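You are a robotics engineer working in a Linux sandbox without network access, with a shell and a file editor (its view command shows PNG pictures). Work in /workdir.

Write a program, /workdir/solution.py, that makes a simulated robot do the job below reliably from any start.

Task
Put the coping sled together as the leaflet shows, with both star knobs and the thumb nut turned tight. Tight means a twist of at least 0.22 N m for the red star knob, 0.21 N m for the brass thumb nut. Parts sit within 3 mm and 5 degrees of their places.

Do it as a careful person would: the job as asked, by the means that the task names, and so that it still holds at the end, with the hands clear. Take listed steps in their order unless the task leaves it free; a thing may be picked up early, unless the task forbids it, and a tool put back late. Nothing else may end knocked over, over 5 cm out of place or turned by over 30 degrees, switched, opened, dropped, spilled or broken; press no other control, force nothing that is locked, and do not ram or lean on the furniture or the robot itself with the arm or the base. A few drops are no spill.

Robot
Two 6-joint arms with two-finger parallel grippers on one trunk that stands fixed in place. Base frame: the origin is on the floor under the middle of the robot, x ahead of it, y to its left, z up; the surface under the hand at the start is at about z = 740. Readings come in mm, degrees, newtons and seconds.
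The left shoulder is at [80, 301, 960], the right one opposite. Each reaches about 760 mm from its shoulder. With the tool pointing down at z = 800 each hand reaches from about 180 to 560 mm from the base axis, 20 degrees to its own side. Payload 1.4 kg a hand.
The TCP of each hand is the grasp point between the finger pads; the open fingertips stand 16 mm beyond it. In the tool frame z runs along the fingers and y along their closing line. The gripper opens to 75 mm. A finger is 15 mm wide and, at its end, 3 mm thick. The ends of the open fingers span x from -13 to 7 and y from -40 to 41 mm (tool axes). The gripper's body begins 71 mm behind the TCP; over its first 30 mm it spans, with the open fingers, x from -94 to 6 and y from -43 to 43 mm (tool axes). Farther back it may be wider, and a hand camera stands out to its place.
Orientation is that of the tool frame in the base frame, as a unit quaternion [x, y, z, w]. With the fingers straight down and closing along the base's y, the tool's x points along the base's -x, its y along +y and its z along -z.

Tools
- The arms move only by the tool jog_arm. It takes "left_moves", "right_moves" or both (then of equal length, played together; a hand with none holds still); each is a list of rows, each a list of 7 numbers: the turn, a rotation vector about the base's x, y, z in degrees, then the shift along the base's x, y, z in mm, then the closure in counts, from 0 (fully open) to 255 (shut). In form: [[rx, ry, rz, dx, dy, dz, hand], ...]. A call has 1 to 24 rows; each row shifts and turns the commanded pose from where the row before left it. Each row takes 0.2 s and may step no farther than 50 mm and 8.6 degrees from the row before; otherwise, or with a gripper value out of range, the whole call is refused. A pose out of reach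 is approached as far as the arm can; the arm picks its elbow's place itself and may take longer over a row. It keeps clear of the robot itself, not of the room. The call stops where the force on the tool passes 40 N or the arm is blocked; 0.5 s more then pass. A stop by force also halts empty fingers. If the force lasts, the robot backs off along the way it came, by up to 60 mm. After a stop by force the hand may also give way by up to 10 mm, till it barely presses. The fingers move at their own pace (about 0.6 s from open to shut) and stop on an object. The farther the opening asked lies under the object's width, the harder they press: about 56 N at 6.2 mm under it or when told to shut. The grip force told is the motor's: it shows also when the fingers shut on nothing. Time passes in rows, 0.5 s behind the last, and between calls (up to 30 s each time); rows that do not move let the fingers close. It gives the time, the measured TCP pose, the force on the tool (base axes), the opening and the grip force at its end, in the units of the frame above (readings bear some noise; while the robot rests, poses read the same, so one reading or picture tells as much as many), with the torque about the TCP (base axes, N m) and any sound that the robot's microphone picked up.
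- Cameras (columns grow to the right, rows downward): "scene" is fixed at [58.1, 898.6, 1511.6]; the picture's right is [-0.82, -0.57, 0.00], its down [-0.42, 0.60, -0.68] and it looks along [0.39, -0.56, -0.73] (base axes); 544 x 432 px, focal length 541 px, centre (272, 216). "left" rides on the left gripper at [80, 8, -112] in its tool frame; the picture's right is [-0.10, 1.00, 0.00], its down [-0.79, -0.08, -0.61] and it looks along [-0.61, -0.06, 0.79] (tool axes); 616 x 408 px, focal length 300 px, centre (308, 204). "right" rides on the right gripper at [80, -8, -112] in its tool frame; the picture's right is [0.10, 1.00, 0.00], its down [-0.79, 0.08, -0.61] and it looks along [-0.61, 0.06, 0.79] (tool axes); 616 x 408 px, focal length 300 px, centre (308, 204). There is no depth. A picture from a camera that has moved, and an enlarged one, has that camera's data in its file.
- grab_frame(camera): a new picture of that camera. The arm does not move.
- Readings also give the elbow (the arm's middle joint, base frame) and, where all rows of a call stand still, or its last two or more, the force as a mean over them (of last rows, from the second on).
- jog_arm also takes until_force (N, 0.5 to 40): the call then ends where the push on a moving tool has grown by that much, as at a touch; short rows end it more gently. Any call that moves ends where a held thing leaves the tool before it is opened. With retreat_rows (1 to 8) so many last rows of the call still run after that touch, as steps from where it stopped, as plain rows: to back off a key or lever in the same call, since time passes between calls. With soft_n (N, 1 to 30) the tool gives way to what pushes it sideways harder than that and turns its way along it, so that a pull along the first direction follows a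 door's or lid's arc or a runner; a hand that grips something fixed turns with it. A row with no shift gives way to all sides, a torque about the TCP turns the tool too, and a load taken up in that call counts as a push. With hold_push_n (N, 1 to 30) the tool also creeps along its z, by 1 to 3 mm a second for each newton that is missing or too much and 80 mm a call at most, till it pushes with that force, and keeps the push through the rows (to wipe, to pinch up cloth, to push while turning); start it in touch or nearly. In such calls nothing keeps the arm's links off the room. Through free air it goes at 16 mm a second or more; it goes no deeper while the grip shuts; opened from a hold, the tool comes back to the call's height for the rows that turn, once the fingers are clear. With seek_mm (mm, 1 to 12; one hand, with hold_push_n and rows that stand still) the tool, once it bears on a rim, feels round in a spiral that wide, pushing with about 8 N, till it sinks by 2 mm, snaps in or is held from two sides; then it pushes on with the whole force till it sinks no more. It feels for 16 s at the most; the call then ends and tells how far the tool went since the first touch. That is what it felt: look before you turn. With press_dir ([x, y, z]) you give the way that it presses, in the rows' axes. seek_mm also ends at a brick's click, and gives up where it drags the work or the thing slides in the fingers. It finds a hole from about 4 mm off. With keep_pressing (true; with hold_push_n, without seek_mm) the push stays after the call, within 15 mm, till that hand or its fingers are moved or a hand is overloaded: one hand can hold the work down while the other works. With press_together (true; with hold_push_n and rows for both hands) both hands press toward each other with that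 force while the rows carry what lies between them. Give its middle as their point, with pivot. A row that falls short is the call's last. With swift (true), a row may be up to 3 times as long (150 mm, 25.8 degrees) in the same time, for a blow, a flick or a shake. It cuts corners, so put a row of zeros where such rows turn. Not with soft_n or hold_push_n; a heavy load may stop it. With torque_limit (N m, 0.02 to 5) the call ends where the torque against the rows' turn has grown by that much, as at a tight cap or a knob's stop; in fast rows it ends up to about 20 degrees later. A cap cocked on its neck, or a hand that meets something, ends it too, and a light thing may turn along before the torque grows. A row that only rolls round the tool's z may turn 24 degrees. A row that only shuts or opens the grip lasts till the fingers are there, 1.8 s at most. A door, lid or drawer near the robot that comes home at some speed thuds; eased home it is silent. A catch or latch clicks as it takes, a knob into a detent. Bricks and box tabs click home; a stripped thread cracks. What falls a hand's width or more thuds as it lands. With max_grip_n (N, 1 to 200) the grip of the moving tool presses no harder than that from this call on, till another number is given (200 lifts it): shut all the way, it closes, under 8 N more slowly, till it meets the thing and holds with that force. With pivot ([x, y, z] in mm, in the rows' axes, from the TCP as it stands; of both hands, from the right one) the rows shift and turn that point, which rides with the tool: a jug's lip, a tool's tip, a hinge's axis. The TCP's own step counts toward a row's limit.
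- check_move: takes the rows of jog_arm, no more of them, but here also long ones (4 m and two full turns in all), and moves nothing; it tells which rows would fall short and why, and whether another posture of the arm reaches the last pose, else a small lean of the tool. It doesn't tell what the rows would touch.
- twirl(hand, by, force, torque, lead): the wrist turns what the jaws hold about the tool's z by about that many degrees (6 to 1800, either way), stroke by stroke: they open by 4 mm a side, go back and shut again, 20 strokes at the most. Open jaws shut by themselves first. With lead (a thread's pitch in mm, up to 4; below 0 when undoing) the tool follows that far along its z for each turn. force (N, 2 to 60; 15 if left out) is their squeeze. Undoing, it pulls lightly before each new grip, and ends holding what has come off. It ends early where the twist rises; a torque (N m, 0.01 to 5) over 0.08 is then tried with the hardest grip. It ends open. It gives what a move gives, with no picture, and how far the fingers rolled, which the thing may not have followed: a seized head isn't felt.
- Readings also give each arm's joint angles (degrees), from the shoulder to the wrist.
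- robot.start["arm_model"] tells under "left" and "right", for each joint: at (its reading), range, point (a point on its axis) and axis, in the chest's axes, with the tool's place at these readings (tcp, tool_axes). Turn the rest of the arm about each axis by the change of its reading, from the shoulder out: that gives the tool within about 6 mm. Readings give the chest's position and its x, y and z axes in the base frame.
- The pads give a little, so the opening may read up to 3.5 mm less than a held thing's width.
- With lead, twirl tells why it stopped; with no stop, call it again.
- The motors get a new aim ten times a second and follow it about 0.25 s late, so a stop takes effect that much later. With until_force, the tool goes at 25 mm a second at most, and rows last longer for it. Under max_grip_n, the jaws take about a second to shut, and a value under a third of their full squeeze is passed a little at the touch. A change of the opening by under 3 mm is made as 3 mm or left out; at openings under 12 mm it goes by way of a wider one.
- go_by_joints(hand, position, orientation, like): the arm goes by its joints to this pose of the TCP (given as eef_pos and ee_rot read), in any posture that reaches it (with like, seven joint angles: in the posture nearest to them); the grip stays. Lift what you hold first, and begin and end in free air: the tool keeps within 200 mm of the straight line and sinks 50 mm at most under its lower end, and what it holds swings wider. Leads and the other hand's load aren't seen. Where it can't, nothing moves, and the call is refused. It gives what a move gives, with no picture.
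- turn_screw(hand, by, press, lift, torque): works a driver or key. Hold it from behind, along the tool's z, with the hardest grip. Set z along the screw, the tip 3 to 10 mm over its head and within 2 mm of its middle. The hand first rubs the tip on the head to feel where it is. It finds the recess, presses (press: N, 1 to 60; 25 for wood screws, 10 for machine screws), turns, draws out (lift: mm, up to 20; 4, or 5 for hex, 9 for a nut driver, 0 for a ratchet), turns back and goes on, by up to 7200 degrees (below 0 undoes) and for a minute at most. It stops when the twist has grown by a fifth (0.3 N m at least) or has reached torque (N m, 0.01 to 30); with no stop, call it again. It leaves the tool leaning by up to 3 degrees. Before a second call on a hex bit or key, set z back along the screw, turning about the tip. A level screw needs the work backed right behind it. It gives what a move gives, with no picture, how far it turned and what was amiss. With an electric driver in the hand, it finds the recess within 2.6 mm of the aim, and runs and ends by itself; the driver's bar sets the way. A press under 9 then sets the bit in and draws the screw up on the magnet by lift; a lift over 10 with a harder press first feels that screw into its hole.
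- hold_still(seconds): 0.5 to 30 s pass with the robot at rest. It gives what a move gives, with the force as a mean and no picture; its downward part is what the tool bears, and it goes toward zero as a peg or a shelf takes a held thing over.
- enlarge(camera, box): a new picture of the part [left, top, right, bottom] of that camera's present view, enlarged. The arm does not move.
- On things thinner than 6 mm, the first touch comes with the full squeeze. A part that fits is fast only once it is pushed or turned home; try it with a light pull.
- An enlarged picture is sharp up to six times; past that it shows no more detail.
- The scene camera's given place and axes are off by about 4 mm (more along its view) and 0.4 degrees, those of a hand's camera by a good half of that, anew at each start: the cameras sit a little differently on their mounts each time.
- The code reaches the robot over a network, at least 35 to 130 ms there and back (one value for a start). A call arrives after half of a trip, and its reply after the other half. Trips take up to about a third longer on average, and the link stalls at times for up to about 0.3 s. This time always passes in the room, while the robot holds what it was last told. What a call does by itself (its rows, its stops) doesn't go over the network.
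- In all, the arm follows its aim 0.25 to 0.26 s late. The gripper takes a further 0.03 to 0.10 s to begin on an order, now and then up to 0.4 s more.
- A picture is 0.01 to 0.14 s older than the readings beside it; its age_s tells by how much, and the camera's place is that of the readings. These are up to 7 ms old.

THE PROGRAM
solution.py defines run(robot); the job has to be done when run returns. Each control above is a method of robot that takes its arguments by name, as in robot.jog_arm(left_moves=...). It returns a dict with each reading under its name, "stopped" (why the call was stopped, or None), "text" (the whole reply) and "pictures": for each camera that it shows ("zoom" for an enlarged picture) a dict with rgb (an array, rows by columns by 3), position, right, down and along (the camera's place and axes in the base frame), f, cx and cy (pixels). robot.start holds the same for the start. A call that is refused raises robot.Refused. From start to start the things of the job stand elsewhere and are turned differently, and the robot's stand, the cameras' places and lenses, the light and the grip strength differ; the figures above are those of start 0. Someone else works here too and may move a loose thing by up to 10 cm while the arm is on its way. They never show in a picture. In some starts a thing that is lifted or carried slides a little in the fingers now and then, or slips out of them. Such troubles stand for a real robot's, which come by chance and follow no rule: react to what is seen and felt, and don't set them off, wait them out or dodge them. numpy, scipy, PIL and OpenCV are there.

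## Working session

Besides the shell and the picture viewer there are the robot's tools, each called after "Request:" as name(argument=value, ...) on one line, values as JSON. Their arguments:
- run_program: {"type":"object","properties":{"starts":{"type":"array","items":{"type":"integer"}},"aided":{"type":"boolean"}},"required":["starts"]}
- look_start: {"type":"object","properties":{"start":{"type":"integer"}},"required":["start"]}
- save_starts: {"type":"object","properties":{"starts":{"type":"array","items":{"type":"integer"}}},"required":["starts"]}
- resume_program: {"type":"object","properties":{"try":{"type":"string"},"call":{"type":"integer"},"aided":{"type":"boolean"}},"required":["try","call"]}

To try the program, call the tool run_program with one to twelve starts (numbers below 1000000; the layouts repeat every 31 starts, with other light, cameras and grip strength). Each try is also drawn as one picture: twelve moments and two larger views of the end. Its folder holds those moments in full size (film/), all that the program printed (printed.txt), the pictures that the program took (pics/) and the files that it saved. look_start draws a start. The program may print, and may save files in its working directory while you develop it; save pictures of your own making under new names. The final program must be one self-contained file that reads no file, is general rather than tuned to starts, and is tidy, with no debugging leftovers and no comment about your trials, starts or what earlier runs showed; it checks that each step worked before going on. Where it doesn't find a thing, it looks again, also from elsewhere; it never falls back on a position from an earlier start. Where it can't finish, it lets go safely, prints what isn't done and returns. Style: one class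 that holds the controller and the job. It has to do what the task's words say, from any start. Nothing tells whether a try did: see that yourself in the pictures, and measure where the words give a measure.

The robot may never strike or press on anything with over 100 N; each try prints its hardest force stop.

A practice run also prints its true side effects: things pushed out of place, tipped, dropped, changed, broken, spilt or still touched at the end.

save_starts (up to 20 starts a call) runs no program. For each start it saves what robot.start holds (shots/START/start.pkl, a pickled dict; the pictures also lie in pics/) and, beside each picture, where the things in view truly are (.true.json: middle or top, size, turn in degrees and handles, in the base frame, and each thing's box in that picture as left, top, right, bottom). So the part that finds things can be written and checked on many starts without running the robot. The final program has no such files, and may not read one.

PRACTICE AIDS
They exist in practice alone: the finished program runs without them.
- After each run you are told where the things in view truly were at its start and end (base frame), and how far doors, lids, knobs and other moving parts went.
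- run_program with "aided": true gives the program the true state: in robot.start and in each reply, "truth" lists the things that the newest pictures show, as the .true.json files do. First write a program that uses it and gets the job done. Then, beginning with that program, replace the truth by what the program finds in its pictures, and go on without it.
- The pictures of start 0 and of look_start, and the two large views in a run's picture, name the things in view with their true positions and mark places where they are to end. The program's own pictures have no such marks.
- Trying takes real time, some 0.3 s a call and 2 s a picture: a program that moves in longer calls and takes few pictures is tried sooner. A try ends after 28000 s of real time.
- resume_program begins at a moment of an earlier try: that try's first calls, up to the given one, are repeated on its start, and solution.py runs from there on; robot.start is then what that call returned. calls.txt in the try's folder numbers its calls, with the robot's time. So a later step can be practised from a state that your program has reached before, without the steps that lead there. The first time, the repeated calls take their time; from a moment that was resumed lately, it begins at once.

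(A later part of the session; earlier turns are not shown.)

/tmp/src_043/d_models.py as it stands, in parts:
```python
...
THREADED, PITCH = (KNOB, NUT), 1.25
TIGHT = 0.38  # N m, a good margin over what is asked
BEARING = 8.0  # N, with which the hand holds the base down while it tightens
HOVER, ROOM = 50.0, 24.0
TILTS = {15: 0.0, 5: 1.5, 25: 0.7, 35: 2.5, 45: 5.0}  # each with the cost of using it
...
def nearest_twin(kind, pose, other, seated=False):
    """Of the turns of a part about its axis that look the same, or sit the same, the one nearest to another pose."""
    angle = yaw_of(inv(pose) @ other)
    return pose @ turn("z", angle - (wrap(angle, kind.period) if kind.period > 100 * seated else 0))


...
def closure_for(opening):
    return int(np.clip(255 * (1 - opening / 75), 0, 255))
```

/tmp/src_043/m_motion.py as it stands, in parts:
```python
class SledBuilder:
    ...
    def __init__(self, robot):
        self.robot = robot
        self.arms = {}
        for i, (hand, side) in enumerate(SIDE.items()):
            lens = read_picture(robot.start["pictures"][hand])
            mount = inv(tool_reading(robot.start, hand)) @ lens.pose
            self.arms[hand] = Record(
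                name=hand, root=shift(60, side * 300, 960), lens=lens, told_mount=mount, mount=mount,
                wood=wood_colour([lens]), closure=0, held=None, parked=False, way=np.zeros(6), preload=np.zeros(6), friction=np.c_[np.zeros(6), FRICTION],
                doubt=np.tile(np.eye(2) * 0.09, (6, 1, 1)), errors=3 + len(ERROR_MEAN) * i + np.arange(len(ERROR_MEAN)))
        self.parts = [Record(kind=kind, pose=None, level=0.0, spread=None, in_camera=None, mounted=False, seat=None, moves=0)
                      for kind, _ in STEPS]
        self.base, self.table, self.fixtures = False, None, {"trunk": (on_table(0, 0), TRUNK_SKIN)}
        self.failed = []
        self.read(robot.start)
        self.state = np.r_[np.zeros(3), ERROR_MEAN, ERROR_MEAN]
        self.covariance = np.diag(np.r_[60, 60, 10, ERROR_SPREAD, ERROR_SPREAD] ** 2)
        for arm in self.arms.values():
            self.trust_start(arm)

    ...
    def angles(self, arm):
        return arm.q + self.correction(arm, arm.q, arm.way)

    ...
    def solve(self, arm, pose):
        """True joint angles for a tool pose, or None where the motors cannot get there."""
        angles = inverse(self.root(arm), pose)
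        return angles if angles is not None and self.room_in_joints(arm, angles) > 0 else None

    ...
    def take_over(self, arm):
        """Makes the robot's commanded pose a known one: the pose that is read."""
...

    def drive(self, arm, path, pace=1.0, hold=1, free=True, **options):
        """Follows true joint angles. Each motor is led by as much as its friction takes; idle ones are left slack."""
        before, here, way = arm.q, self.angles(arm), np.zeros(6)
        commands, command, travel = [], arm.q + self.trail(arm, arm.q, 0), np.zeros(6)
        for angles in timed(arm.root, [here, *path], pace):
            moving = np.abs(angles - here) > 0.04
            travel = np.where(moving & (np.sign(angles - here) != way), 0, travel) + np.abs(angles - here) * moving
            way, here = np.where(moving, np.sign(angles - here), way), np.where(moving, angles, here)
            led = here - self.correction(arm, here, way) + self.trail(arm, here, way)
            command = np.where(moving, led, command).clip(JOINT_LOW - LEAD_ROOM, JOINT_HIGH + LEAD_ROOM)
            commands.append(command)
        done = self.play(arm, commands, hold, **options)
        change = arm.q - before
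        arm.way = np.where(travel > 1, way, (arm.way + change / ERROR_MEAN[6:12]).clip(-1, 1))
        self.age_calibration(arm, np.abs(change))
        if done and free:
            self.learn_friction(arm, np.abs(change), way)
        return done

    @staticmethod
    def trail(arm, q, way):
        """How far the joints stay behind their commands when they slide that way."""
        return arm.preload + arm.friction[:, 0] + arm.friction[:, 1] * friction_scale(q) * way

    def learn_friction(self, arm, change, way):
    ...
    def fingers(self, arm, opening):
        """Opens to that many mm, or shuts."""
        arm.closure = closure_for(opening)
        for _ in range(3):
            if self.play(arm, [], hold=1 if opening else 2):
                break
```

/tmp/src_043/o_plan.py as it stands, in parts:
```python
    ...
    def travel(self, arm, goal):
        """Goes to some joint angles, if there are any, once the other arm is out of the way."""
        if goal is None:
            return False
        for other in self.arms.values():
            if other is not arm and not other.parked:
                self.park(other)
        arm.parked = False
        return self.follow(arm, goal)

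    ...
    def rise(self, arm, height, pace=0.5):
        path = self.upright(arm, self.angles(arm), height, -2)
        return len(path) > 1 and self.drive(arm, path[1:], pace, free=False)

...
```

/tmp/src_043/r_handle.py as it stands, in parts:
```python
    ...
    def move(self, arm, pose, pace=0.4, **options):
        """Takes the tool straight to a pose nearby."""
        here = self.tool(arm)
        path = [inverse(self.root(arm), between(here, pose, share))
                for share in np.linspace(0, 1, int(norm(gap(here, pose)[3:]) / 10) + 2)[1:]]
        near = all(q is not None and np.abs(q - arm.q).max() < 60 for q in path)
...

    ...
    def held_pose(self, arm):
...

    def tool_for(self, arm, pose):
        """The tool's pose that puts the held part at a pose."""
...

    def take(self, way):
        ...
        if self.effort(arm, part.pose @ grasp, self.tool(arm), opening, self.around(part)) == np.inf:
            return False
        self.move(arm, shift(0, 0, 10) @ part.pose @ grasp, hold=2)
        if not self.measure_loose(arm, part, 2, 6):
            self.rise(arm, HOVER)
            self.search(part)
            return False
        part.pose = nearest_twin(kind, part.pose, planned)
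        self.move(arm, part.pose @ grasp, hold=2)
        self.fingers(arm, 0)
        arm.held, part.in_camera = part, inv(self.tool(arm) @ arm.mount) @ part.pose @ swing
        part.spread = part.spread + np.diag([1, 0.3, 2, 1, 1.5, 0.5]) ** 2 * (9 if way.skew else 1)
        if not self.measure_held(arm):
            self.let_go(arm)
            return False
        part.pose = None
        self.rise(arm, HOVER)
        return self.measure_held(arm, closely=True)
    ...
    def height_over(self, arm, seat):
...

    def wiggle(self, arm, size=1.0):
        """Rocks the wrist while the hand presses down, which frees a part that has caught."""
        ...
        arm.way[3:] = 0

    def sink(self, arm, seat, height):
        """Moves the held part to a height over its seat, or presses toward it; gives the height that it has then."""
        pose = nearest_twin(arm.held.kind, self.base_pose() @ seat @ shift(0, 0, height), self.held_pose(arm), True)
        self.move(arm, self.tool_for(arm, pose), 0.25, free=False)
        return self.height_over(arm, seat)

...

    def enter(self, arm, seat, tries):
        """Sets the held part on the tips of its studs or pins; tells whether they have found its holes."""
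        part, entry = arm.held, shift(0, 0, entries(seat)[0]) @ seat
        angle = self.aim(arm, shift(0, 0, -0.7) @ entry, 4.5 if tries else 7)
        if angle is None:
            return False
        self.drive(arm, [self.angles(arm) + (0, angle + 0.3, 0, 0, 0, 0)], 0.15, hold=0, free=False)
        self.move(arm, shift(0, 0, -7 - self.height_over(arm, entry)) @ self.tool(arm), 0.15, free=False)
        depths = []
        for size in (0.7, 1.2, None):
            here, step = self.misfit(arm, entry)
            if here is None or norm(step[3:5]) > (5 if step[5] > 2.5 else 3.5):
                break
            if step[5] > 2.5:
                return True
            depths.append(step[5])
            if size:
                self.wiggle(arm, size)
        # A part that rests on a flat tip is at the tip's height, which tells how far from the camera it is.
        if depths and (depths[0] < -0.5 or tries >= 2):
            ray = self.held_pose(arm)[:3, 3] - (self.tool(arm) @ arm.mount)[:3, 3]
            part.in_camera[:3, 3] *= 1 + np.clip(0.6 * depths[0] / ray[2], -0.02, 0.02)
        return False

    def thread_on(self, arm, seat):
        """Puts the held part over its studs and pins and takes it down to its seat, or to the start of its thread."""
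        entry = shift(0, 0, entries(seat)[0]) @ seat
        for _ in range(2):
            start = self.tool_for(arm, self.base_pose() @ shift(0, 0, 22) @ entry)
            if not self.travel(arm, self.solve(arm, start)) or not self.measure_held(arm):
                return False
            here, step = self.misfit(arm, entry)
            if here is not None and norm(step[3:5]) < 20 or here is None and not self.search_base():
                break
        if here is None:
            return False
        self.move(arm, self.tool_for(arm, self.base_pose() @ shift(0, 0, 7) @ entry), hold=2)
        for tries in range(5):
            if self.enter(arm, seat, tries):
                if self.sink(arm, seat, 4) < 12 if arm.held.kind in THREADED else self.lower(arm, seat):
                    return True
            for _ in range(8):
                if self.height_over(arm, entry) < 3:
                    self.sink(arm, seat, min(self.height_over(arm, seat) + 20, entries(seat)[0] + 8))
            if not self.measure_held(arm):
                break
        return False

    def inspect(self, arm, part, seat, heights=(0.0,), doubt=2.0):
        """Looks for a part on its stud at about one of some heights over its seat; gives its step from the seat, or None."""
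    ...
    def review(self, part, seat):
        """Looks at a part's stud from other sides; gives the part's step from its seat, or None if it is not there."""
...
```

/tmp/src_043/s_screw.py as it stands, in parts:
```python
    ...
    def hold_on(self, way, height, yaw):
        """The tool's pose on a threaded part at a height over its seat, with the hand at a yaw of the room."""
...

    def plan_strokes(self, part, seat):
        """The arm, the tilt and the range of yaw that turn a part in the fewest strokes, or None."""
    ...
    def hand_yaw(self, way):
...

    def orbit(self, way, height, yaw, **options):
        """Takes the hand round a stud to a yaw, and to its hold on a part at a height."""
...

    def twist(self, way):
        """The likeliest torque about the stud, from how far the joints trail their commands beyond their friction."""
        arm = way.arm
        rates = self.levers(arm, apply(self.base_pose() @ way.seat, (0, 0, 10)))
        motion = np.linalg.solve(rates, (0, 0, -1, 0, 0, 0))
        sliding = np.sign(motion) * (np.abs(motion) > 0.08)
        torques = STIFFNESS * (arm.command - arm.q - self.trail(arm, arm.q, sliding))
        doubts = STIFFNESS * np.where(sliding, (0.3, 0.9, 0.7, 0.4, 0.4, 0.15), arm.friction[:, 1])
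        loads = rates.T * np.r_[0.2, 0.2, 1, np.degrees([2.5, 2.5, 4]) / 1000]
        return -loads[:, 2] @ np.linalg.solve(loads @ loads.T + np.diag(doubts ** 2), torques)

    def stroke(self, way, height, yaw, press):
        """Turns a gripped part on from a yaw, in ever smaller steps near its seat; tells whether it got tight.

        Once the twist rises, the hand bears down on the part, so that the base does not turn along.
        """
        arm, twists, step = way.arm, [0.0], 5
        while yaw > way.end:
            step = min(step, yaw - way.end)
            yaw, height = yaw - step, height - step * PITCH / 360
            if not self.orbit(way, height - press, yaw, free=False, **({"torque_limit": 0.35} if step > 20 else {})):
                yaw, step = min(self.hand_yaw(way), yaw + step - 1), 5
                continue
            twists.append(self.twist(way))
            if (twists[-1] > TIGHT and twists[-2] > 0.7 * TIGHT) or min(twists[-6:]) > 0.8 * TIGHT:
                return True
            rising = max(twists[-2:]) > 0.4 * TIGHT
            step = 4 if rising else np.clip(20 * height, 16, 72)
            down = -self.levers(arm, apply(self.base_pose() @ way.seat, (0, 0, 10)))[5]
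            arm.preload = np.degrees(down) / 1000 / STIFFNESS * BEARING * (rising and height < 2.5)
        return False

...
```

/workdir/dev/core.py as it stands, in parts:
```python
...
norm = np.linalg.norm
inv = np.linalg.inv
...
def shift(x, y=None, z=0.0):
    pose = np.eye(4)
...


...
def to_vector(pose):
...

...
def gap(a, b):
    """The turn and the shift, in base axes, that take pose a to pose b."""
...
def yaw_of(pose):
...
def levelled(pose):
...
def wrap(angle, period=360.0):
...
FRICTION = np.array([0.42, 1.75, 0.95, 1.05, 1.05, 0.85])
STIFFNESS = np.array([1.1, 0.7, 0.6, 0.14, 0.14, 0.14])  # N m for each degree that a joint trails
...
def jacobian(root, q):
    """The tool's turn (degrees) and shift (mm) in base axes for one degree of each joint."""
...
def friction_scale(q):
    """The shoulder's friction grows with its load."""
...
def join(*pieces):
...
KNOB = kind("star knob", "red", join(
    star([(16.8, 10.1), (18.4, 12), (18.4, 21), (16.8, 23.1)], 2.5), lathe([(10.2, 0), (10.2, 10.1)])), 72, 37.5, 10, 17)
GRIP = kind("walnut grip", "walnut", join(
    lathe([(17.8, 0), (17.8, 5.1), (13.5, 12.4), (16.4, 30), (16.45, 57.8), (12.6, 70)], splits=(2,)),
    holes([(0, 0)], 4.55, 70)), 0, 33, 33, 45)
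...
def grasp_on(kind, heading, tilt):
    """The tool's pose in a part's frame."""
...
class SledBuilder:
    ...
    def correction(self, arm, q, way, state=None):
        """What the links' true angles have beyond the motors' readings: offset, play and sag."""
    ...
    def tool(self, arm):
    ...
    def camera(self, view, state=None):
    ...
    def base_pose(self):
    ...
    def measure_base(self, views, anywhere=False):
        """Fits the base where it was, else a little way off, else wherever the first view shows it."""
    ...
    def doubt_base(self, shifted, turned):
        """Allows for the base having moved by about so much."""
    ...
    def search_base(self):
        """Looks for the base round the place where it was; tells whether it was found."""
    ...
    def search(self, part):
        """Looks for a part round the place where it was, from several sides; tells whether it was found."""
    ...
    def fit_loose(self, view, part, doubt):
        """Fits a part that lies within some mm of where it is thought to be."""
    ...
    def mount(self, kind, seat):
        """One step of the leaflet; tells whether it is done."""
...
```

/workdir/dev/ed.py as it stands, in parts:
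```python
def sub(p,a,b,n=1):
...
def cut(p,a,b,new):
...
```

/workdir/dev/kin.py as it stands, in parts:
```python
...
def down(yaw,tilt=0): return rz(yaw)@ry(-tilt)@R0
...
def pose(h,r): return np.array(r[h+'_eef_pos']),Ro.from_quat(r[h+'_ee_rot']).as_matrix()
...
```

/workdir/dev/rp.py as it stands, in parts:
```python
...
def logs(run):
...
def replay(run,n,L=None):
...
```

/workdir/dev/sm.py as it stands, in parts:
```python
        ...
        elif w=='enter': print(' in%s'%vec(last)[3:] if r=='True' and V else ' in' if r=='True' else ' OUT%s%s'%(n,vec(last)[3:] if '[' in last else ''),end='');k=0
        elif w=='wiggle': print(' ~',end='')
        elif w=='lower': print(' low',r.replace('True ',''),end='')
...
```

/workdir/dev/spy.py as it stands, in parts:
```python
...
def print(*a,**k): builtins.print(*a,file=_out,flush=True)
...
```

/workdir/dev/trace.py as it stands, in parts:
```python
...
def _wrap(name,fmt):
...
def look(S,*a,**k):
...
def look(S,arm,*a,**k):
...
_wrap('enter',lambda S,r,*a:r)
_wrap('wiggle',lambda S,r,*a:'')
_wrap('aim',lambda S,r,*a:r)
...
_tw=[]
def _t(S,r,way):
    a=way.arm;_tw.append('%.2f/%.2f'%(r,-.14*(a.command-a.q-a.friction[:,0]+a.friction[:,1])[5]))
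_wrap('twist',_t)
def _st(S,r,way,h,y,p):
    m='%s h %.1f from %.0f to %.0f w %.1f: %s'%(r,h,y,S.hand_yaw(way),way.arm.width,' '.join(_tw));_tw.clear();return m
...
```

```bash
cd /workdir && cat > /tmp/a.py <<'E'
from rp import *
np.set_printoptions(precision=1,suppress=True,linewidth=200)
run='043_start40';L=logs(run)
for n,kind,h,t in ((655,KNOB,306,45),(665,KNOB,306,45),(675,KNOB,270,50),(678,KNOB,270,50),(913,GRIP,15,70),(922,GRIP,0,70),(931,GRIP,15,70),(986,GRIP,15,70),(989,GRIP,15,70)):
    S,v=replay(run,n,L);a=v.arm
    p=min([p for p in S.parts if p.kind is kind and p.pose is not None and not p.mounted],key=lambda p:-p.pose[0,3])
    f=S.fit_loose(v,p,3);pose=levelled(S.camera(v)@f.pose)
    print(n,'q',v.q,'tool',S.tool(a)[:3,3],'part',pose[:3,3],'in tool',(a.mount@f.pose)[:3,3],'want',inv(grasp_on(kind,0,t))[:3,3],'corr',S.correction(a,a.q,a.way))
E
dev/py /tmp/a.py; sed -n '653,660p;911,918p' runs/043_start40/calls.txt | tr '\n' ';'; python3 dev/mont.py 3 0.6 runs/043_start40/f0655*.jpg runs/043_start40/f0665*.jpg runs/043_start40/f0678*.jpg runs/043_start40/f0913*.jpg runs/043_start40/f0986*.jpg runs/043_start40/f0989*.jpg
```

```text
655 q [ 5.  76.9 37.6 21.5  0.9 -0.7] tool [ 713.  -245.8  778.1] part [ 713.7 -240.2  742.5] in tool [24.8  5.2 25.8] want [12.   0.  23.6] corr [-0.7  1.2  0.  -2.   0.2  0.9]
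665 q [ 5.6 76.3 37.4 23.1 -0.  -0.9] tool [ 711.1 -241.2  783. ] part [ 717.8 -239.4  742. ] in tool [24.5  1.2 33.6] want [12.   0.  23.6] corr [-0.7  1.2  0.  -2.2  0.2  0.9]
675 q [  9.2  73.5  46.   15.6 -20.6 -19.3] tool [ 706.8 -243.2  780.3] part [ 715.1 -240.7  742.6] in tool [24.6  4.9 29.5] want [12.4  0.  23.4] corr [-0.3  1.2  0.  -2.2 -0.1  0.7]
678 q [ 10.1  76.4  42.4  17.2 -21.6 -20.5] tool [ 707.6 -237.6  768.7] part [ 716.6 -240.7  742.5] in tool [13.9  0.  24.1] want [12.4  0.  23.4] corr [-0.7  1.2  0.  -2.2  0.2  0.9]
913 q [ 8.5 79.7 39.  -7.7  5.9  1.2] tool [ 773.7 -179.1  825.3] part [ 778.  -167.4  741.6] in tool [76.7 10.1 34.1] want [58.   0.  31.7] corr [-0.4  1.2  0.  -1.9 -0.1  0.7]
922 q [ 12.6  81.2  33.   -5.1 -11.6  -5.3] tool [ 780.5 -170.5  846.5] part [ 778.7 -170.1  741.7] in tool [100.8  -1.1  28.6] want [58.   0.  31.7] corr [-0.4  1.2  0.  -1.9 -0.1  0.7]
931 q [ 9.5 80.3 34.4 -5.9  5.8  1.1] tool [ 781.4 -170.   849.4] part [ 779.3 -169.4  741.6] in tool [103.7   1.3  29.4] want [58.   0.  31.7] corr [-0.7  1.2  0.  -1.9  0.2  0.7]
986 q [ 8.1 81.1 35.8 -5.9  6.3  1.4] tool [ 776.1 -178.9  828.1] part [ 777.5 -165.7  741.5] in tool [80.6 11.8 32.2] want [58.   0.  31.7] corr [-0.1  1.6  0.5 -3.   0.1  0.3]
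989 q [ 9.7 83.3 34.3 -5.9  5.7  1.4] tool [ 772.6 -165.3  811.3] part [ 778.  -166.1  742.3] in tool [63.4 -2.6 27.8] want [58.   0.  31.7] corr [-0.4  1.6  0.4 -2.7  0.1  0.3]
653 907.6 s enlarge;654 909.6 s jog_arm;655 909.6 s enlarge;656 911.5 s jog_arm;657 912.8 s jog_arm;658 914.4 s jog_arm;659 916.0 s jog_arm;660 928.0 s jog_arm;911 1368.8 s enlarge;912 1370.7 s jog_arm;913 1370.7 s enlarge;914 1372.4 s jog_arm;915 1373.7 s jog_arm;916 1376.1 s jog_arm;917 1377.7 s jog_arm;918 1402.0 s jog_arm;
```

```bash
cd /workdir && python3 - <<'E'
import sys; sys.path.insert(0,'dev')
from ed import sub,cut
m='src/m_motion.py'
sub(m,'way=np.zeros(6), preload=np.zeros(6), friction=np.c_[np.zeros(6), FRICTION],\n                doubt=np.tile(np.eye(2) * 0.09, (6, 1, 1)), errors=',
 'way=np.zeros(6),\n                friction=np.c_[np.zeros(6), FRICTION], doubt=np.tile(np.eye(2) * 0.09, (6, 1, 1)),\n                errors=')
sub(m,'''    def drive(self, arm, path, pace=1.0, hold=1, free=True, **options):
        """Follows true joint angles. Each motor is led by as much as its friction takes; idle ones are left slack."""
''','''    def drive(self, arm, path, pace=1.0, hold=1, free=True, bearing=0.0, **options):
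        """Follows true joint angles, bearing down with so many N.

        Each motor is led by as much as its friction takes; idle ones are left slack.
        """
''')
sub(m,'arm.q + self.trail(arm, arm.q, 0), np.zeros(6)','arm.q + self.trail(arm, arm.q, 0, bearing), np.zeros(6)')
sub(m,'self.trail(arm, here, way)','self.trail(arm, here, way, bearing)')
sub(m,'''    def trail(arm, q, way):
        """How far the joints stay behind their commands when they slide that way."""
        return arm.preload + arm.friction[:, 0] + arm.friction[:, 1] * friction_scale(q) * way
''','''    def trail(arm, q, way, bearing):
        """How far the joints stay behind their commands when they slide that way and the hand bears down."""
        loaded = -bearing * np.degrees(jacobian(arm.root, q)[5]) / 1000 / STIFFNESS if bearing else 0
        return loaded + arm.friction[:, 0] + arm.friction[:, 1] * friction_scale(q) * way
''')
sub('src/o_plan.py','''        arm.parked = False
        return self.follow''','''        if arm.parked:
            self.take_over(arm)  # a stop of the other arm has reset this one's command too
        arm.parked = False
        return self.follow''')
r='src/r_handle.py'
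cut(r,'    def sink(self','    def enter(self','''    def sink(self, arm, seat, height, bearing=0.0):
        """Moves the held part to a height over its seat, or presses toward it; gives the height that it has then."""
        pose = nearest_twin(arm.held.kind, self.base_pose() @ seat @ shift(0, 0, height), self.held_pose(arm), True)
        self.move(arm, self.tool_for(arm, pose), 0.25, free=False, bearing=bearing)
        return self.height_over(arm, seat)

    def lower(self, arm, seat):
        """Takes the held part down its studs and pins; tells whether it gets to its seat."""
        floor, height, stalls = max(-arm.held.kind.tips, 0), self.height_over(arm, seat), 0
        while True:
            goal = max(height - 13, floor - 4)
            height = self.sink(arm, seat, goal)
            if goal < floor and height < floor + 4.5:
                return True
            if height > goal + 7:
                if stalls == 7:
                    return False
                self.sink(arm, seat, height + 4)
                self.sink(arm, seat, height - 4, 1.5 * stalls)
                self.wiggle(arm, 1 + stalls / 6)
                height, stalls = self.height_over(arm, seat), stalls + 1

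''')
sub(r,'''        self.move(arm, part.pose @ grasp, hold=2)
        self.fingers(arm, 0)''','''        for _ in range(2):
            self.move(arm, part.pose @ grasp, hold=2)
            if norm(gap(self.tool(arm), part.pose @ grasp)[3:]) < 4:
                break
        self.fingers(arm, 0)''')
s='src/s_screw.py'
sub(s,'    def twist(self, way):','    def twist(self, way, bearing):')
sub(s,'self.trail(arm, arm.q, sliding))','self.trail(arm, arm.q, sliding, bearing))')
cut(s,'    def stroke(self',None,'''    def stroke(self, way, height, yaw):
        """Turns a gripped part on from a yaw; tells whether the twist has risen to tight.

        Near the seat the steps get ever smaller, and the hand bears down so that the base does not turn along.
        """
        twists, step, bearing, tight = [0.0], 5, BEARING * (height < NEAR_SEAT), False
        while yaw > way.end and not tight:
            step = min(step, yaw - way.end)
            yaw, height = yaw - step, height - step * PITCH / 360
            guard = {"torque_limit": 0.35} if step > 20 else {}
            if not self.orbit(way, height - 3 * (not bearing), yaw, free=False, bearing=bearing, **guard):
                yaw, step = min(self.hand_yaw(way), yaw + step - 1), 5
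                continue
            twists.append(self.twist(way, bearing))
            tight = np.mean(twists[-2:]) > TIGHT or min(twists[-6:]) > 0.85 * TIGHT
            step = 4 if max(twists[-2:]) > 0.5 * TIGHT else np.clip(16 * height, 14, 72)
        if bearing:
            self.drive(way.arm, [self.angles(way.arm)], free=False)
        return tight

    def screw_down(self, part, seat):
        """Turns a part that sits on its thread, stroke by stroke; tells whether it got tight."""
        way, height, turned, opening, yaw = None, 7.0, 0.0, part.kind.width + 18, self.state[2]
        while turned < 14 * 360:
            if way is None:
                way = self.plan_strokes(part, seat)
                if way is None:
                    return False
                way.arm.closure = closure_for(opening)
                if not self.travel(way.arm, self.solve(way.arm, self.hold_on(way, height + 13, way.middle))):
                    return False
            miss = self.inspect(way.arm, part, seat, [height], 2 if turned else 4)
            if miss is None:
                self.rise(way.arm, 30)
                way, miss, turned = None, self.review(part, seat), turned + 360
                if miss is None:
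                    return False
                height, yaw = miss[5], self.state[2]
                continue
            # A base that is held down turns along only under much more than the twist that is asked.
            tight = height < NEAR_SEAT and wrap(yaw - self.state[2]) > 6
            height, yaw = miss[5], self.state[2]
            if not tight:
                lobe = yaw_of(self.base_pose() @ seat) + miss[2] + 90
                start = way.start - 5 - (way.start - 5 - lobe) % 36 * (part.kind is KNOB)
                self.orbit(way, height, start + 5)
                self.orbit(way, height, start)  # going the stroke's way with open fingers shows the joints' own friction
                self.fingers(way.arm, 0)
                risen = self.stroke(way, height, start)
                sweep = start - self.hand_yaw(way)
                self.fingers(way.arm, opening)
                self.doubt_base(1.5, 2)
                # Late in a stroke the hand may be off the axis, which feels like a twist: a new grip has to confirm it.
                tight, turned = risen and sweep < 60, turned + max(sweep, 90)
            if tight:
                self.rise(way.arm, 30)
                if self.measure_base([self.look(way.arm)], anywhere=True) is None:
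                    self.search_base()
                return True
        return False
''')
sub('src/d_models.py','BEARING = 8.0  # N, with which the hand holds the base down while it tightens\n','BEARING = 9.0  # N, with which the hand holds the base down while it tightens\nNEAR_SEAT = 3.0\n')
sub('dev/trace.py','''def _t(S,r,way):
    a=way.arm;_tw.append('%.2f/%.2f'%(r,-.14*(a.command-a.q-a.friction[:,0]+a.friction[:,1])[5]))''','''def _t(S,r,way,b):
    a=way.arm;_tw.append('%.2f/%.0f'%(r,S.hand_yaw(way)))''')
sub('dev/trace.py','def _st(S,r,way,h,y,p):','def _st(S,r,way,h,y):')
sub('dev/trace.py',"_wrap('wiggle',","_wrap('sink',lambda S,r,arm,s,h,b=0:'to %.0f b%.0f got %.1f %s'%(h,b,r,to_vector(inv(S.base_pose()@s)@nearest_twin(arm.held.kind,S.held_pose(arm),S.base_pose()@s,True))[[0,1,3,4]].round(1)))\n_wrap('wiggle',")
sub('dev/sm.py',"        elif w=='wiggle'","        elif w=='sink': pass\n        elif w=='wiggle'")
E
grep -n "preload" src/*.py; sed -n 1,40p dev/build.py
```

```text
import sys,glob,pickle,base64
parts=[open(f).read() for f in sorted(glob.glob('/workdir/src/[a-z]_*.py'))]
s=''.join(parts)
open('/workdir/dev/core.py','w').write(s)
for f in sys.argv[1:]:
    if ':' in f:
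        run,n=f.split(':');h=open(f'/workdir/runs/{run}/ck.pkl','rb');b=None
        while 1:
            try: e=pickle.load(h)
            except EOFError: break
            if e[0]==int(n): b=e[2]
        s+='\n\nCKN=%s\nCK=%r\n'%(n,base64.b64encode(b))
    else: s+='\n\n'+open(f).read()
open('/workdir/solution.py','w').write(s)
```

```bash
cd /workdir && cat > /tmp/a.py <<'E'
import glob,re
for d in sorted(glob.glob('/workdir/runs/04[0-3]*')+glob.glob('/workdir/runs/03[7-9]*')):
    k=0;out=[];nc=0
    for l in open(d+'/log.txt'):
        if '] choose' in l: k=0;part=l.split()[3];nc+=1
        if '] measure_held' in l:
            k+=1;m=re.search(r' d \[(.*?)\]',l);v=[float(x) for x in m[1].split()]
            if k>1 and (max(map(abs,v[3:]))>1.8 or max(map(abs,v[:2]))>2.5 or 'False' in l): out.append('%d:%s#%d %s'%(nc,part,k,v))
        if 'left the tool' in l: out.append('%d:%s OUT'%(nc,part))
    print(d[14:],nc,'; '.join(out))
E
python3 /tmp/a.py
```

```text
Traceback (most recent call last):
  File "/tmp/a.py", line 8, in <module>
    if k>1 and (max(map(abs,v[3:]))>1.8 or max(map(abs,v[:2]))>2.5 or 'False' in l): out.append('%d:%s#%d %s'%(nc,part,k,v))
                                                                                                                  ^^^^
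NameError: name 'part' is not defined
```

```bash
cd /workdir && sed -i 's/k=0;out=\[\];nc=0/k=0;out=[];nc=0;part="?"/' /tmp/a.py && python3 /tmp/a.py | cut -c1-420
```

```text
037_start1 0 0:?#4 [0.2, 0.2, -0.5, -0.3, -2.4, 0.0]
037_start15 0 0:?#7 [0.3, 0.1, -1.0, 0.4, 4.0, -0.0]; 0:?#16 [0.5, 0.1, -0.0, 0.7, -2.2, 0.1]
037_start5 0 0:?#3 [0.3, -2.4, -0.0, 2.1, 0.1, -3.9]; 0:?#9 [-0.2, 2.8, -0.1, -1.0, -0.0, -0.3]; 0:?#13 [-0.1, 0.1, -0.0, 1.0, 2.0, -0.1]; 0:?#22 [-0.2, 0.4, -0.4, 2.4, -0.7, -0.1]
037_start7 0 0:?#31 [0.9, -0.0, -0.6, -2.5, -6.9, 0.4]; 0:?#37 [0.8, 0.2, -0.9, 2.3, -0.1, -0.7]
038_start0 0 
039_start0 1 
039_start13 1 
039_start2 1 
039_start9 6 
040_start2 0 
040_start5 0 
040_start7 0 
040_start9 0 
041_start10 20 7:guard#4 [0.0, -0.2, -0.1, 3.5, 0.5, 2.0]; 18:grip#2 [1.0, -0.2, 0.1, 1.2, -1.9, -1.6]; 18:grip#3 [1.1, -0.8, 0.3, 1.7, -2.0, -0.8]; 19:grip#3 [-0.3, -1.0, -0.1, -0.0, 0.1, -3.9]
041_start13 16 
041_start2 18 1:guard#2 [-0.6, 1.5, -0.2, 0.2, -0.5, -2.3]; 16:knob#3 [-2.3, 1.1, -0.4, 0.2, -0.3, -4.6]
041_start9 13 
042_start31 17 1:guard#3 [-0.1, 2.4, -0.0, -1.9, -0.1, 0.0]
042_start32 14 
042_start34 14 10:knob#2 [3.1, -0.2, 0.4, 0.0, 0.8, -3.3]; 12:grip#3 [0.0, 0.3, 0.1, -0.3, 1.8, -5.1]
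042_start35 15 2:guard#3 [0.4, 2.1, 0.2, -1.9, 0.5, -2.6]
042_start36 15 
042_start37 16 
042_start39 13 
042_start42 16 2:guard#2 [-0.1, 4.1, -0.0, -2.1, -0.1, -7.1]; 12:knob#2 [0.2, 0.5, -0.3, -0.0, -0.1, -2.9]; 13:knob#3 [-2.3, -0.2, -0.2, 0.1, -0.7, -2.2]; 14:grip#3 [0.2, -2.9, -0.1, 2.4, 0.2, 0.0]
042_start43 18 
042_start45 17 11:knob#3 [-1.5, -1.0, -1.6, -0.2, 0.3, -2.6]
042_start46 13 1:guard#4 [-0.2, -0.7, -0.0, -1.5, 0.2, 2.4]; 1:guard#5 [-0.2, 0.1, -0.0, -2.0, 0.2, 1.6]
042_start9 24 
043_start33 18 
043_start37 18 1:guard OUT; 2:guard OUT
043_start40 26 
043_start41 15 
043_start44 15 
043_start63 14 
043_start65 14 
043_start66 14 
043_start70 13 
043_start73 15 
043_start74 15 
043_start76 14 
```

```bash
cd /workdir && cat src/c_vis.py
```

```text
# ---------------------------------------------------------------- pictures

EDGE_SWELL = 0.15
CELL = 5.0
GRID = np.stack(np.meshgrid(np.arange(130, 950, CELL), np.arange(-620, 820, CELL), [TABLE], indexing="ij"), -1)[:, :, 0]


def read_picture(picture):
    axes = np.array([picture["right"], picture["down"], picture["along"]], float).T
    pose = shift(picture["position"])
    pose[:3, :3] = Rotation.from_matrix(axes).as_matrix()
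    raw = np.asarray(picture["rgb"], np.float32)
    return Record(raw=raw, pose=pose, f=picture["f"], centre=np.array([picture["cx"], picture["cy"]]),
                  size=np.array(raw.shape[1::-1]))


def project(view, points):
    """Pixels of points given in the camera's frame."""
    return points[..., :2] / np.maximum(points[..., 2:], 1.0) * view.f + view.centre


def on_plane(view, camera, pixels, height):
    """Where the rays through pixels meet a level plane above the table; far away if they do not."""
    rays = np.c_[(pixels - view.centre) / view.f, np.ones(len(pixels))] @ camera[:3, :3].T
    return camera[:3, 3] + rays * (TABLE + height - camera[2, 3]) / np.minimum(rays[:, 2:], -1e-3)


def in_frame(view, pixels, margin=0.0):
    return ((pixels > margin) & (pixels < view.size - margin)).all(-1)


def sample(image, pixels):
    """Bilinear values at a two-dimensional array of pixels."""
    return cv2.remap(image, (pixels - 0.5).astype(np.float32), None, cv2.INTER_LINEAR,
                     borderMode=cv2.BORDER_REPLICATE)


def hidden(points, eye, solids, grow):
    """Which points lie behind one of the solids, as seen from the eye."""
    result = np.zeros(len(points), bool)
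    for body in solids:
        normals, offsets = body.planes[:, :3], body.planes[:, 3] - grow
        start = normals @ eye + offsets
        rate = (points - eye) @ normals.T
        with np.errstate(divide="ignore", invalid="ignore"):
            cross = -start / rate
        enter = np.where(rate < 0, cross, 0).max(1)
        leave = np.where(rate > 0, cross, 1).min(1).clip(max=1)
        result |= enter < leave
    return result


def contour(shape, pose, blockers=()):
    """Visible edge points of a shape, with outward normals and groups; pose and blockers in the camera's frame."""
    eye = inv(pose)[:3, 3]
    e = shape.edges
    ray = unit(eye - e[:, :3])
    facing = np.c_[(ray * e[:, 6:9]).sum(1), (ray * e[:, 9:12]).sum(1)]
    is_rim = np.isin(e[:, 12], (FACE, HOLE))
    grazed = (e[:, 12] == WALL) & ((facing > 0) & (facing < 0.16)).any(1)
    keep = np.where(is_rim, facing[:, 0] > 0, grazed | (facing.prod(1) < 0))
    normal = unit(np.cross(e[:, 3:6], ray))
    normal *= np.where((normal * (e[:, 9:12] + e[:, 6:9] * ~is_rim[:, None])).sum(1) < 0, -1, 1)[:, None]
    points, normals, groups = [e[keep, :3]], [normal[keep]], [np.where((e[:, 12] == WALL) & ~grazed, OUTLINE, e[:, 12])[keep]]
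    r = shape.rings
    towards = eye[:2] - r[:, :2]
    cosine = (r[:, 3] * r[:, 4] + (r[:, 2] - eye[2]) * r[:, 5]) / (r[:, 4] * norm(towards, axis=1) + 1e-9)
    r, towards, cosine = (a[np.abs(cosine) < 1] for a in (r, towards, cosine))
    for sign in (1, -1):
        a = np.arctan2(towards[:, 1], towards[:, 0]) + sign * np.arccos(cosine)
        radial = np.c_[np.cos(a), np.sin(a)]
        points.append(np.c_[r[:, :2] + r[:, 3:4] * radial, r[:, 2]])
        normals.append(np.c_[r[:, 4:5] * radial, r[:, 5]])
        groups.append(r[:, 6])
    points, normals, groups = np.vstack(points), np.vstack(normals), np.concatenate(groups).astype(int)
    beside = points + 0.3 * normals * (groups != HOLE)[:, None]
    keep = ~hidden(beside + (beside - eye) * (groups == OUTLINE)[:, None], eye, shape.solids, -0.1)
    keep[keep] = ~hidden(apply(pose, points[keep]), np.zeros(3), blockers, 1.5)
    return points[keep], normals[keep], groups[keep]


def wood_colour(views):
    """The table's colour in one camera's views."""
    rgb = np.vstack([view.raw[::4, ::4].reshape(-1, 3) for view in views]) + 1
    warm, yellow = rgb[:, 0] / rgb[:, 1], rgb[:, 1] / rgb[:, 2]
    bright = rgb[:, 1] > 0.6 * np.percentile(rgb[:, 1], 90)
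    return np.median(rgb[bright & (warm > 0.97) & (warm < 1.35) & (yellow > 1.12) & (yellow < 1.55)], axis=0)


def hues(rgb):
    """The redness, the yellowness and the brightness of colours given as shares of the table's colour."""
    logs = np.log(rgb + 0.04)
    return np.stack([logs[..., 0] - logs[..., 1], logs[..., 1] - logs[..., 2], logs.max(-1)], -1)


def colour_mask(names, rgb):
    """Which colours belong to one of some classes."""
    values, limits = hues(rgb), [np.array(COLOURS[name]).T for name in names.split()]
    return np.any([((values > low) & (values < high)).all(-1) for low, high in limits], axis=0)


def belonging(profiles, colour):
    """For colours sampled from inside a body to outside it: how likely each is the body's own."""
    size, half = (32, 32, 16), profiles.shape[1] // 2
    cells = (hues(profiles) / (0.06, 0.08, 0.27) + (14, 14, 12)).astype(int)
    cells = np.ravel_multi_index(np.moveaxis(cells, -1, 0), size, mode="clip")
    named = colour_mask(colour, profiles)
    own, other = (ndimage.gaussian_filter(np.bincount(cells[:, side].ravel(), weights[:, side].ravel(),
                                                      np.prod(size)).reshape(size), 0.7).ravel()[cells]
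                  for side, weights in ((slice(half - 1), 0.4 + named), (slice(half + 2, None), 1.2 - named)))
    return (own + 0.01) / (own + other + 0.02)


def find_edges(view, pixels, outward, reach, colour, outline):
    """Along each normal: the offset of the likeliest edge, and how far to trust it."""
    step = max(0.5, reach / 12)
    offsets = np.arange(-int(reach / step) - 5, int(reach / step) + 6) * step
    image = cv2.GaussianBlur(view.image, (0, 0), max(0.6, 0.8 * step))
    across = pixels[:, None] + offsets[None, :, None] * outward[:, None]
    sideways = outward[:, None, ::-1] * (1.2, -1.2)
    profile = sum(sample(image, across + k * sideways) for k in (-1, 0, 1)) / 3
    slope = norm(profile[:, 2:] - profile[:, :-2], axis=2) / (2 * step)
    low, middle, high = slope[:, 3:-5], slope[:, 4:-4], slope[:, 5:-3]
    trust = np.minimum(middle * max(step, 1) / (0.02 + 0.05 * profile[:, 5:-5].mean(2)), 1)
    if outline.any():
        own = belonging(profile[outline], colour)
        trust[outline] *= np.clip(0.8 * (own[:, :-10] + own[:, 2:-8] - own[:, 8:-2] - own[:, 10:]), 0.04, 1)
    score = trust * middle ** 0.5 * ((middle >= low) & (middle >= high)) * np.exp(-(offsets[5:-5] / reach) ** 2)
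    best = np.arange(len(pixels)), score.argmax(1)
    peak = 0.5 * (low[best] - high[best]) / np.minimum(low[best] - 2 * middle[best] + high[best], -1e-6)
    return offsets[5:-5][best[1]] + step * peak.clip(-1, 1), trust[best] * (score[best] > 0)


def match_edges(shape, colour, views, pose, blockers, reach):
    """For a shape's edge points: the point, the plane of sight that it should lie in, trust, noise, group."""
    points, normals, groups = contour(shape, pose, blockers)
    seen, matches = apply(pose, points), [np.zeros((0, 9))]
    for view in views:
        pixels = project(view, seen)
        keep = in_frame(view, pixels, 3) & (seen[:, 2] > 20) & ((groups <= FACE) | (reach < 2.5))
        if keep.any():
            scale = view.f / np.median(seen[keep, 2])
            outward, outline = unit((normals[keep] @ pose[:3, :3].T)[:, :2]), groups[keep] <= FACE
            offset, trust = find_edges(view, pixels[keep], outward, max(2.0, reach * scale), colour, outline)
            edge = (pixels[keep] + offset[:, None] * outward - view.centre) / view.f
            noise = np.full(len(trust), np.hypot(0.35 / scale, reach / 7))
            matches.append(np.c_[points[keep], unit(np.c_[outward, -(outward * edge).sum(1)]), trust, noise, groups[keep]])
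    return np.vstack(matches)


def fit(shape, colour, views, prior, spread, blockers=(), reach=6.0, start=None, riders=()):
    """Fits a shape's edges to views from one camera place, with a Gaussian prior on its pose in that camera.

    Riders are parts seated on it, whose edges count too. Gives the pose, its covariance, how many points of the
    outline agree with it, their share of the whole outline and their share of the edges that face along x.
    """
    pose, firmness = prior if start is None else start, inv(block_diag(spread, np.eye(5) * EDGE_SWELL ** 2))
    for reach in [*np.geomspace(reach, 1.0, int(np.log(reach) / 0.45) + 2), 0.8]:
        solids = {rider: moved(rider.kind.shape.solids, pose @ rider.seat) for rider in riders}
        matches = [match_edges(shape, colour, views, pose, sum(solids.values(), list(blockers)), reach)]
        for rider in riders:
            if rider.kind.span:
                others = sum((solids[other] for other in riders if other is not rider), list(blockers))
                m = match_edges(rider.kind.shape, rider.kind.rim, views, pose @ rider.seat, others, max(reach, 1.5))
                matches.append(np.c_[apply(rider.seat, m[:, :3]), m[:, 3:6], m[:, 6], np.hypot(m[:, 7], 0.5), m[:, 8]])
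        points, planes, (trust, noise, groups) = (m := np.vstack(matches))[:, :3], m[:, 3:6], m[:, 6:].T
        outline, swells, swell = 1.0 * (groups <= FACE), np.eye(5)[groups.astype(int)], np.zeros(5)
        for _ in range(3):
            miss = (apply(pose, points) * planes).sum(1) + swells @ swell
            local = planes @ pose[:3, :3]
            rates = np.c_[np.radians(np.cross(points, local)), local, swells]
            weight = trust / (1 + (miss / noise) ** 2 / 2) / (2 * noise) ** 2
            information = rates.T * weight @ rates + firmness
            pull = rates.T @ (weight * miss) + firmness @ np.r_[to_vector(inv(prior) @ pose), swell]
            step = -np.linalg.solve(information, pull)
            pose, swell = pose @ from_vector(step[:6]), swell + step[6:]
        agreeing = (np.abs(miss) < 2.5 * noise + 0.35 * (groups == FACE)) * (trust > 0.4)
        count, lengthwise = agreeing @ outline, local[:, 0] ** 2
        share, ends = count / max(outline.sum(), 1), agreeing @ lengthwise / max(lengthwise.sum(), 1)
    return Record(pose=pose, spread=inv(information)[:6, :6], swell=swell, count=count, share=share, ends=ends)


def fit_part(kind, view, prior, spread, blockers, reach):
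    """Fits a part; until nearly all of its edges agree, it is tried again from poses round the expected one."""
    best = first = fit(kind.shape, kind.rim, [view], prior, spread, blockers, reach)
    nearer = shift(-7 * unit(prior[:3, 3]))
    if kind.span:
        starts = [depth @ prior @ shift(slide, 0) for slide in (0, 5, -5, 12, -12, 20, -20)
                  for depth in (np.eye(4), nearer, inv(nearer))][1:]
    else:
        starts = [shift(step) @ prior for step in ring(4, 0, 4)]
    for start in starts:
        if first.share > 0.25 and best.share + best.ends < 1.85:
            found = fit(kind.shape, kind.rim, [view], prior, spread, blockers, 4, start)
            best = found if found.share + found.ends > best.share + best.ends + 0.04 else best
    best.share = min(best.share, best.ends + 0.3)
    return best


def fit_lying(kind, view, prior, spread, blockers, reach):
    """Fits a loose part; the guard may lie either way round."""
    found = fit_part(kind, view, prior, spread, blockers, reach)
    if kind is GUARD and found.share + found.ends < 1.85:
        other = fit_part(kind, view, prior @ shift(0, 3.5) @ turn("z", 180), spread, blockers, reach)
        return other if other.share + other.ends > found.share + found.ends + 0.1 else found
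    return found


def silhouette(view, bodies, grow=0):
    """The pixels that convex bodies cover, each given by its corners in the camera's frame."""
    mask = np.zeros(view.size[::-1], np.uint8)
    for points in bodies:
        points = points[points[:, 2] > 5]
        if len(points) > 2:
            corners = cv2.convexHull(((project(view, points).clip(-4000, 4000) - 0.5) * 8).astype(np.int32))
            cv2.fillConvexPoly(mask, corners, 1, shift=3)
    return cv2.dilate(mask, np.ones((2 * grow + 1,) * 2, np.uint8)) > 0


def plan_view(view, camera, mask, height):
    """A mask's values over the grid of the table, at a height; 0 where the view does not show the cell."""
    seen = apply(inv(camera), GRID + (0, 0, height))
    pixels = project(view, seen)
    values = sample(np.where(view.hand, 0, mask).astype(np.float32), pixels)
    return values * (in_frame(view, pixels) & (seen[..., 2] > 20))


def match_rectangle(inner, outer, half_size, depth, yaws):
    """The score and the pose of the rectangle with the most of one plan inside its edge and of another outside."""
    reach = int(norm(half_size) / CELL) + 7
    cells = np.mgrid[-reach:reach + 1, -reach:reach + 1].transpose(1, 2, 0) * CELL
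    best = (-1, None)
    for yaw in yaws:
        beyond = (np.abs(cells @ turn("z", yaw)[:2, :2]) - half_size).max(2)
        inside, around = (((beyond >= low) & (beyond < high)).astype(np.float32) for low, high in ((-depth, 0), (0, 22)))
        score = np.sqrt(cv2.filter2D(inner, -1, inside / inside.sum(), borderType=0).clip(0)
                        * cv2.filter2D(outer, -1, around / around.sum(), borderType=0).clip(0))
        i, j = np.unravel_index(score.argmax(), score.shape)
        if score[i, j] > best[0]:
            best = score[i, j], on_table(*GRID[i, j, :2], yaw)
    return best


def match_base(view, camera, against=None):
    """Matches a green rectangle on wood; all else counts against its inside, or only one colour if that is named."""
    green, wood = (1.0 * colour_mask(name, view.image) for name in ("green", "wood"))
    inner = green - (1 - green if against is None else colour_mask(against, view.image))
    return match_rectangle(plan_view(view, camera, inner, 10), plan_view(view, camera, wood - green, 10),
                           (125, 75), 75, range(0, 180, 5))


def wood_around(view, shape, pose):
    """The share of wood in the 5 mm round a shape whose pose in the camera is given."""
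    bodies = [apply(pose, body.points) for body in shape.solids]
    around = silhouette(view, bodies, int(5 * view.f / pose[2, 3]) + 2) & ~silhouette(view, bodies, 2) & ~view.hand
    return colour_mask("woody", view.image[around]).mean() if around.any() else 0.0


def cropped(view, corner, size, scale):
    return Record(f=view.f * scale, centre=(view.centre - corner) * scale, size=np.ceil(size * scale).astype(int))


def match_blobs(view, camera, kind, rests):
    """Poses, each a turn of one of the resting poses, in which a kind of part would fill a patch of its colour."""
    mask = cv2.morphologyEx((colour_mask(kind.colour, view.image) & ~view.hand).astype(np.uint8), cv2.MORPH_CLOSE,
                            np.ones((3, 3)))
    mask = cv2.morphologyEx(mask, cv2.MORPH_OPEN, np.ones((3, 3)))
    count, labels, boxes, centres = cv2.connectedComponentsWithStats(mask)
    matches = []
    for i in np.flatnonzero(boxes[1:, 4] > 40) + 1:
        point = on_plane(view, camera, centres[i:i + 1], kind.height / 2)[0]
        per_mm = view.f / apply(inv(camera), point)[2]
        if not 0.1 < boxes[i, 4] / per_mm ** 2 / kind.area < 2.2:
            continue
        corner = boxes[i, :2] + boxes[i, 2:4] / 2 - kind.radius * 1.7 * per_mm
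        scale = 70 / (kind.radius * 3.4 * per_mm)
        crop = cropped(view, corner, np.full(2, 70 / scale), scale)
        pixels = np.dstack(np.meshgrid(*[np.arange(n) + 0.5 for n in crop.size]))
        source = pixels / scale + corner
        shown = in_frame(view, source) & (sample(view.hand.astype(np.float32), source) == 0)
        blob = (sample((labels == i).astype(np.float32), source) > 0.5) & shown
        best = (0.45, None)
        for rest, period in rests:
            for yaw in np.arange(0, period or 1, 9):
                pose = on_table(*point[:2], yaw) @ rest
                for _ in range(3):
                    cover = silhouette(crop, [apply(inv(camera) @ pose, body.points) for body in kind.shape.solids])
                    seen = cover & shown
                    if not (seen & blob).any():
                        break
                    overlap = (seen & blob).sum() / (seen | blob).sum() * min(1, 1.6 * seen.sum() / cover.sum())
                    best = max(best, (overlap, pose), key=lambda match: match[0])
                    ends = on_plane(crop, camera, np.array([pixels[seen].mean(0), pixels[blob].mean(0)]), kind.height / 2)
                    pose = shift(ends[1] - ends[0]) @ pose
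        if best[1] is not None:
            matches.append(best)
    return matches
```

```bash
cd /workdir && cat src/b_shape.py
```

```text
# ---------------------------------------------------------------- shapes

# Edges are: the outline of a coloured body, the rim of a coloured face, the rim of a hole, the outline of bare metal,
# and the edges of a tall face, which takes the colour of the table where it is seen nearly edge-on.
OUTLINE, FACE, HOLE, METAL, WALL = range(5)


def ring(radius, z, count=24, centre=(0.0, 0.0)):
    a = np.arange(count) * 2 * np.pi / count
    return np.c_[centre[0] + radius * np.cos(a), centre[1] + radius * np.sin(a), np.full(count, z)]


def solid(points):
    """A convex body, as its corners and its planes."""
    points = np.asarray(points, float)
    faces = ConvexHull(points)
    return Record(points=points[faces.vertices], planes=np.unique(faces.equations.round(4), axis=0))


def moved(bodies, pose):
    """Copies of convex bodies at a pose."""
    return [Record(points=apply(pose, body.points), planes=body.planes @ inv(pose)) for body in bodies]


def piece(edges=(), rings=(), solids=()):
    """Edges: point, tangent, the two faces' normals, group. Rings: centre, radius, normal, group."""
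    return Record(edges=np.array(edges, float).reshape(-1, 13), rings=np.array(rings, float).reshape(-1, 7),
                  solids=list(solids))


def join(*pieces):
    return piece(np.vstack([p.edges for p in pieces]), np.vstack([p.rings for p in pieces]),
                 [s for p in pieces for s in p.solids])


def line(a, b, normal_1, normal_2, step, group):
    count = int(norm(b - a) / step + 0.3)
    return [[*(a + (b - a) * (i + 0.5) / count), *unit(b - a), *normal_1, *normal_2, group] for i in range(count)]


def circle(centre, radius, z, normal_1, normal_2, group, count=48):
    """The two normals are given as (radial, upward)."""
    rows = []
    for c, s, _ in ring(1, 0, count):
        normals = [unit(np.array([n[0] * c, n[0] * s, n[1]])) for n in (normal_1, normal_2)]
        rows.append([centre[0] + radius * c, centre[1] + radius * s, z, -s, c, 0, *normals[0], *normals[1], group])
    return rows


def hull(points, step=2.5, group=OUTLINE):
    """A convex body with flat faces."""
    points, edges = np.array(points, float), []
    faces = ConvexHull(points)
    for i, corners in enumerate(faces.simplices):
        for k, j in enumerate(faces.neighbors[i]):
            if j > i and norm(faces.equations[i] - faces.equations[j]) > 1e-3:
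                edges += line(*points[np.delete(corners, k)], *faces.equations[[i, j], :3], step, group)
    return piece(edges, solids=[solid(points)])


def block(x, y, z, chamfer=0.0, step=2.5, group=OUTLINE):
    """A box between the limits x, y and z."""
    corners = np.array([(a, b, c) for a in x for b in y for c in z], float)
    inward = np.sign(corners.mean(0) - corners) * chamfer
    return hull(np.vstack([corners + inward * (1 - axis) for axis in np.eye(3)]), step, group)


def lathe(profile, centre=(0.0, 0.0), group=OUTLINE, count=48, step=1.5, splits=()):
    """A round body from its (radius, z) profile, bottom to top; convex between the split indices."""
    profile = np.array(profile, float)
    slopes = np.diff(profile, axis=0)
    normals = np.vstack([[0, -1], unit(np.c_[slopes[:, 1], -slopes[:, 0]]), [0, 1]])
    edges, rings = [], []
    for i, (radius, z) in enumerate(profile):
        if normals[i, 0] * normals[i + 1, 1] - normals[i, 1] * normals[i + 1, 0] > 0:
            edges += circle(centre, radius, z, normals[i], normals[i + 1], group, count)
    for start, slope, normal in zip(profile, slopes, normals[1:]):
        n = int(norm(slope) / step)
        for radius, z in start + np.outer((np.arange(n) + 0.5) / max(n, 1), slope):
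            rings.append([*centre, z, radius, *normal, group])
    cuts = [0, *splits, len(profile) - 1]
    solids = [solid(np.vstack([ring(r, z, 16, centre) for r, z in profile[a:b + 1]])) for a, b in zip(cuts, cuts[1:])]
    return piece(edges, rings, solids)


def holes(centres, radius, z, count=24):
    return piece([row for centre in centres for row in circle(centre, radius, z, (0, 1), (-1, 0), HOLE, count)])


def star(profile, depth, lobes=5, count=100):
    """A body whose (radius, z) profile swells and shrinks by a depth from lobe to lobe."""
    profile, a = np.array(profile, float), np.arange(count) * 2 * np.pi / count
    slopes = np.diff(profile, axis=0)
    normals = np.vstack([[0, -1], unit(np.c_[slopes[:, 1], -slopes[:, 0]]), [0, 1]])
    levels = [ring(radius + depth * np.cos(lobes * a), z, count) for radius, z in profile]
    edges = []
    for points, below, above in zip(levels, normals, normals[1:]):
        along = unit(np.roll(points, -1, 0) - np.roll(points, 1, 0))
        out = np.cross(along, (0, 0, 1))
        edges.append(np.c_[points, along, out * below[0] + (0, 0, below[1]), out * above[0] + (0, 0, above[1]),
                           np.full(count, OUTLINE)])
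    axis = [(0, 0, profile[0, 1]), (0, 0, profile[-1, 1])]
    span = np.arange(-count // lobes // 2, count // lobes // 2 + 1, 2)
    return piece(np.vstack(edges), solids=[solid(np.vstack([axis] + [level[span + k] for level in levels]))
                                           for k in range(0, count, count // lobes)])


def skin(bodies, step=4.0):
    """Points spread over the faces of convex bodies."""
    points = []
    for body in bodies:
        for a, b, c in body.points[ConvexHull(body.points).simplices]:
            n = int(max(norm(b - a), norm(c - a), norm(c - b)) / step) + 1
            i, j = np.triu_indices(n + 1)
            points.append(a + np.outer(i, b - c) / n + np.outer(j, c - a) / n)
    points = np.vstack(points)
    return points[np.unique((points / step).round(), axis=0, return_index=True)[1]]


def distance(points, bodies, limit=40.0):
    """How near some points come to convex bodies, up to a limit; negative inside them."""
    for body in bodies:
        near = points[((points > body.points.min(0) - limit) & (points < body.points.max(0) + limit)).all(1)]
        if len(near):
            limit = min(limit, (near @ body.planes[:, :3].T + body.planes[:, 3]).max(1).min())
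    return limit
```

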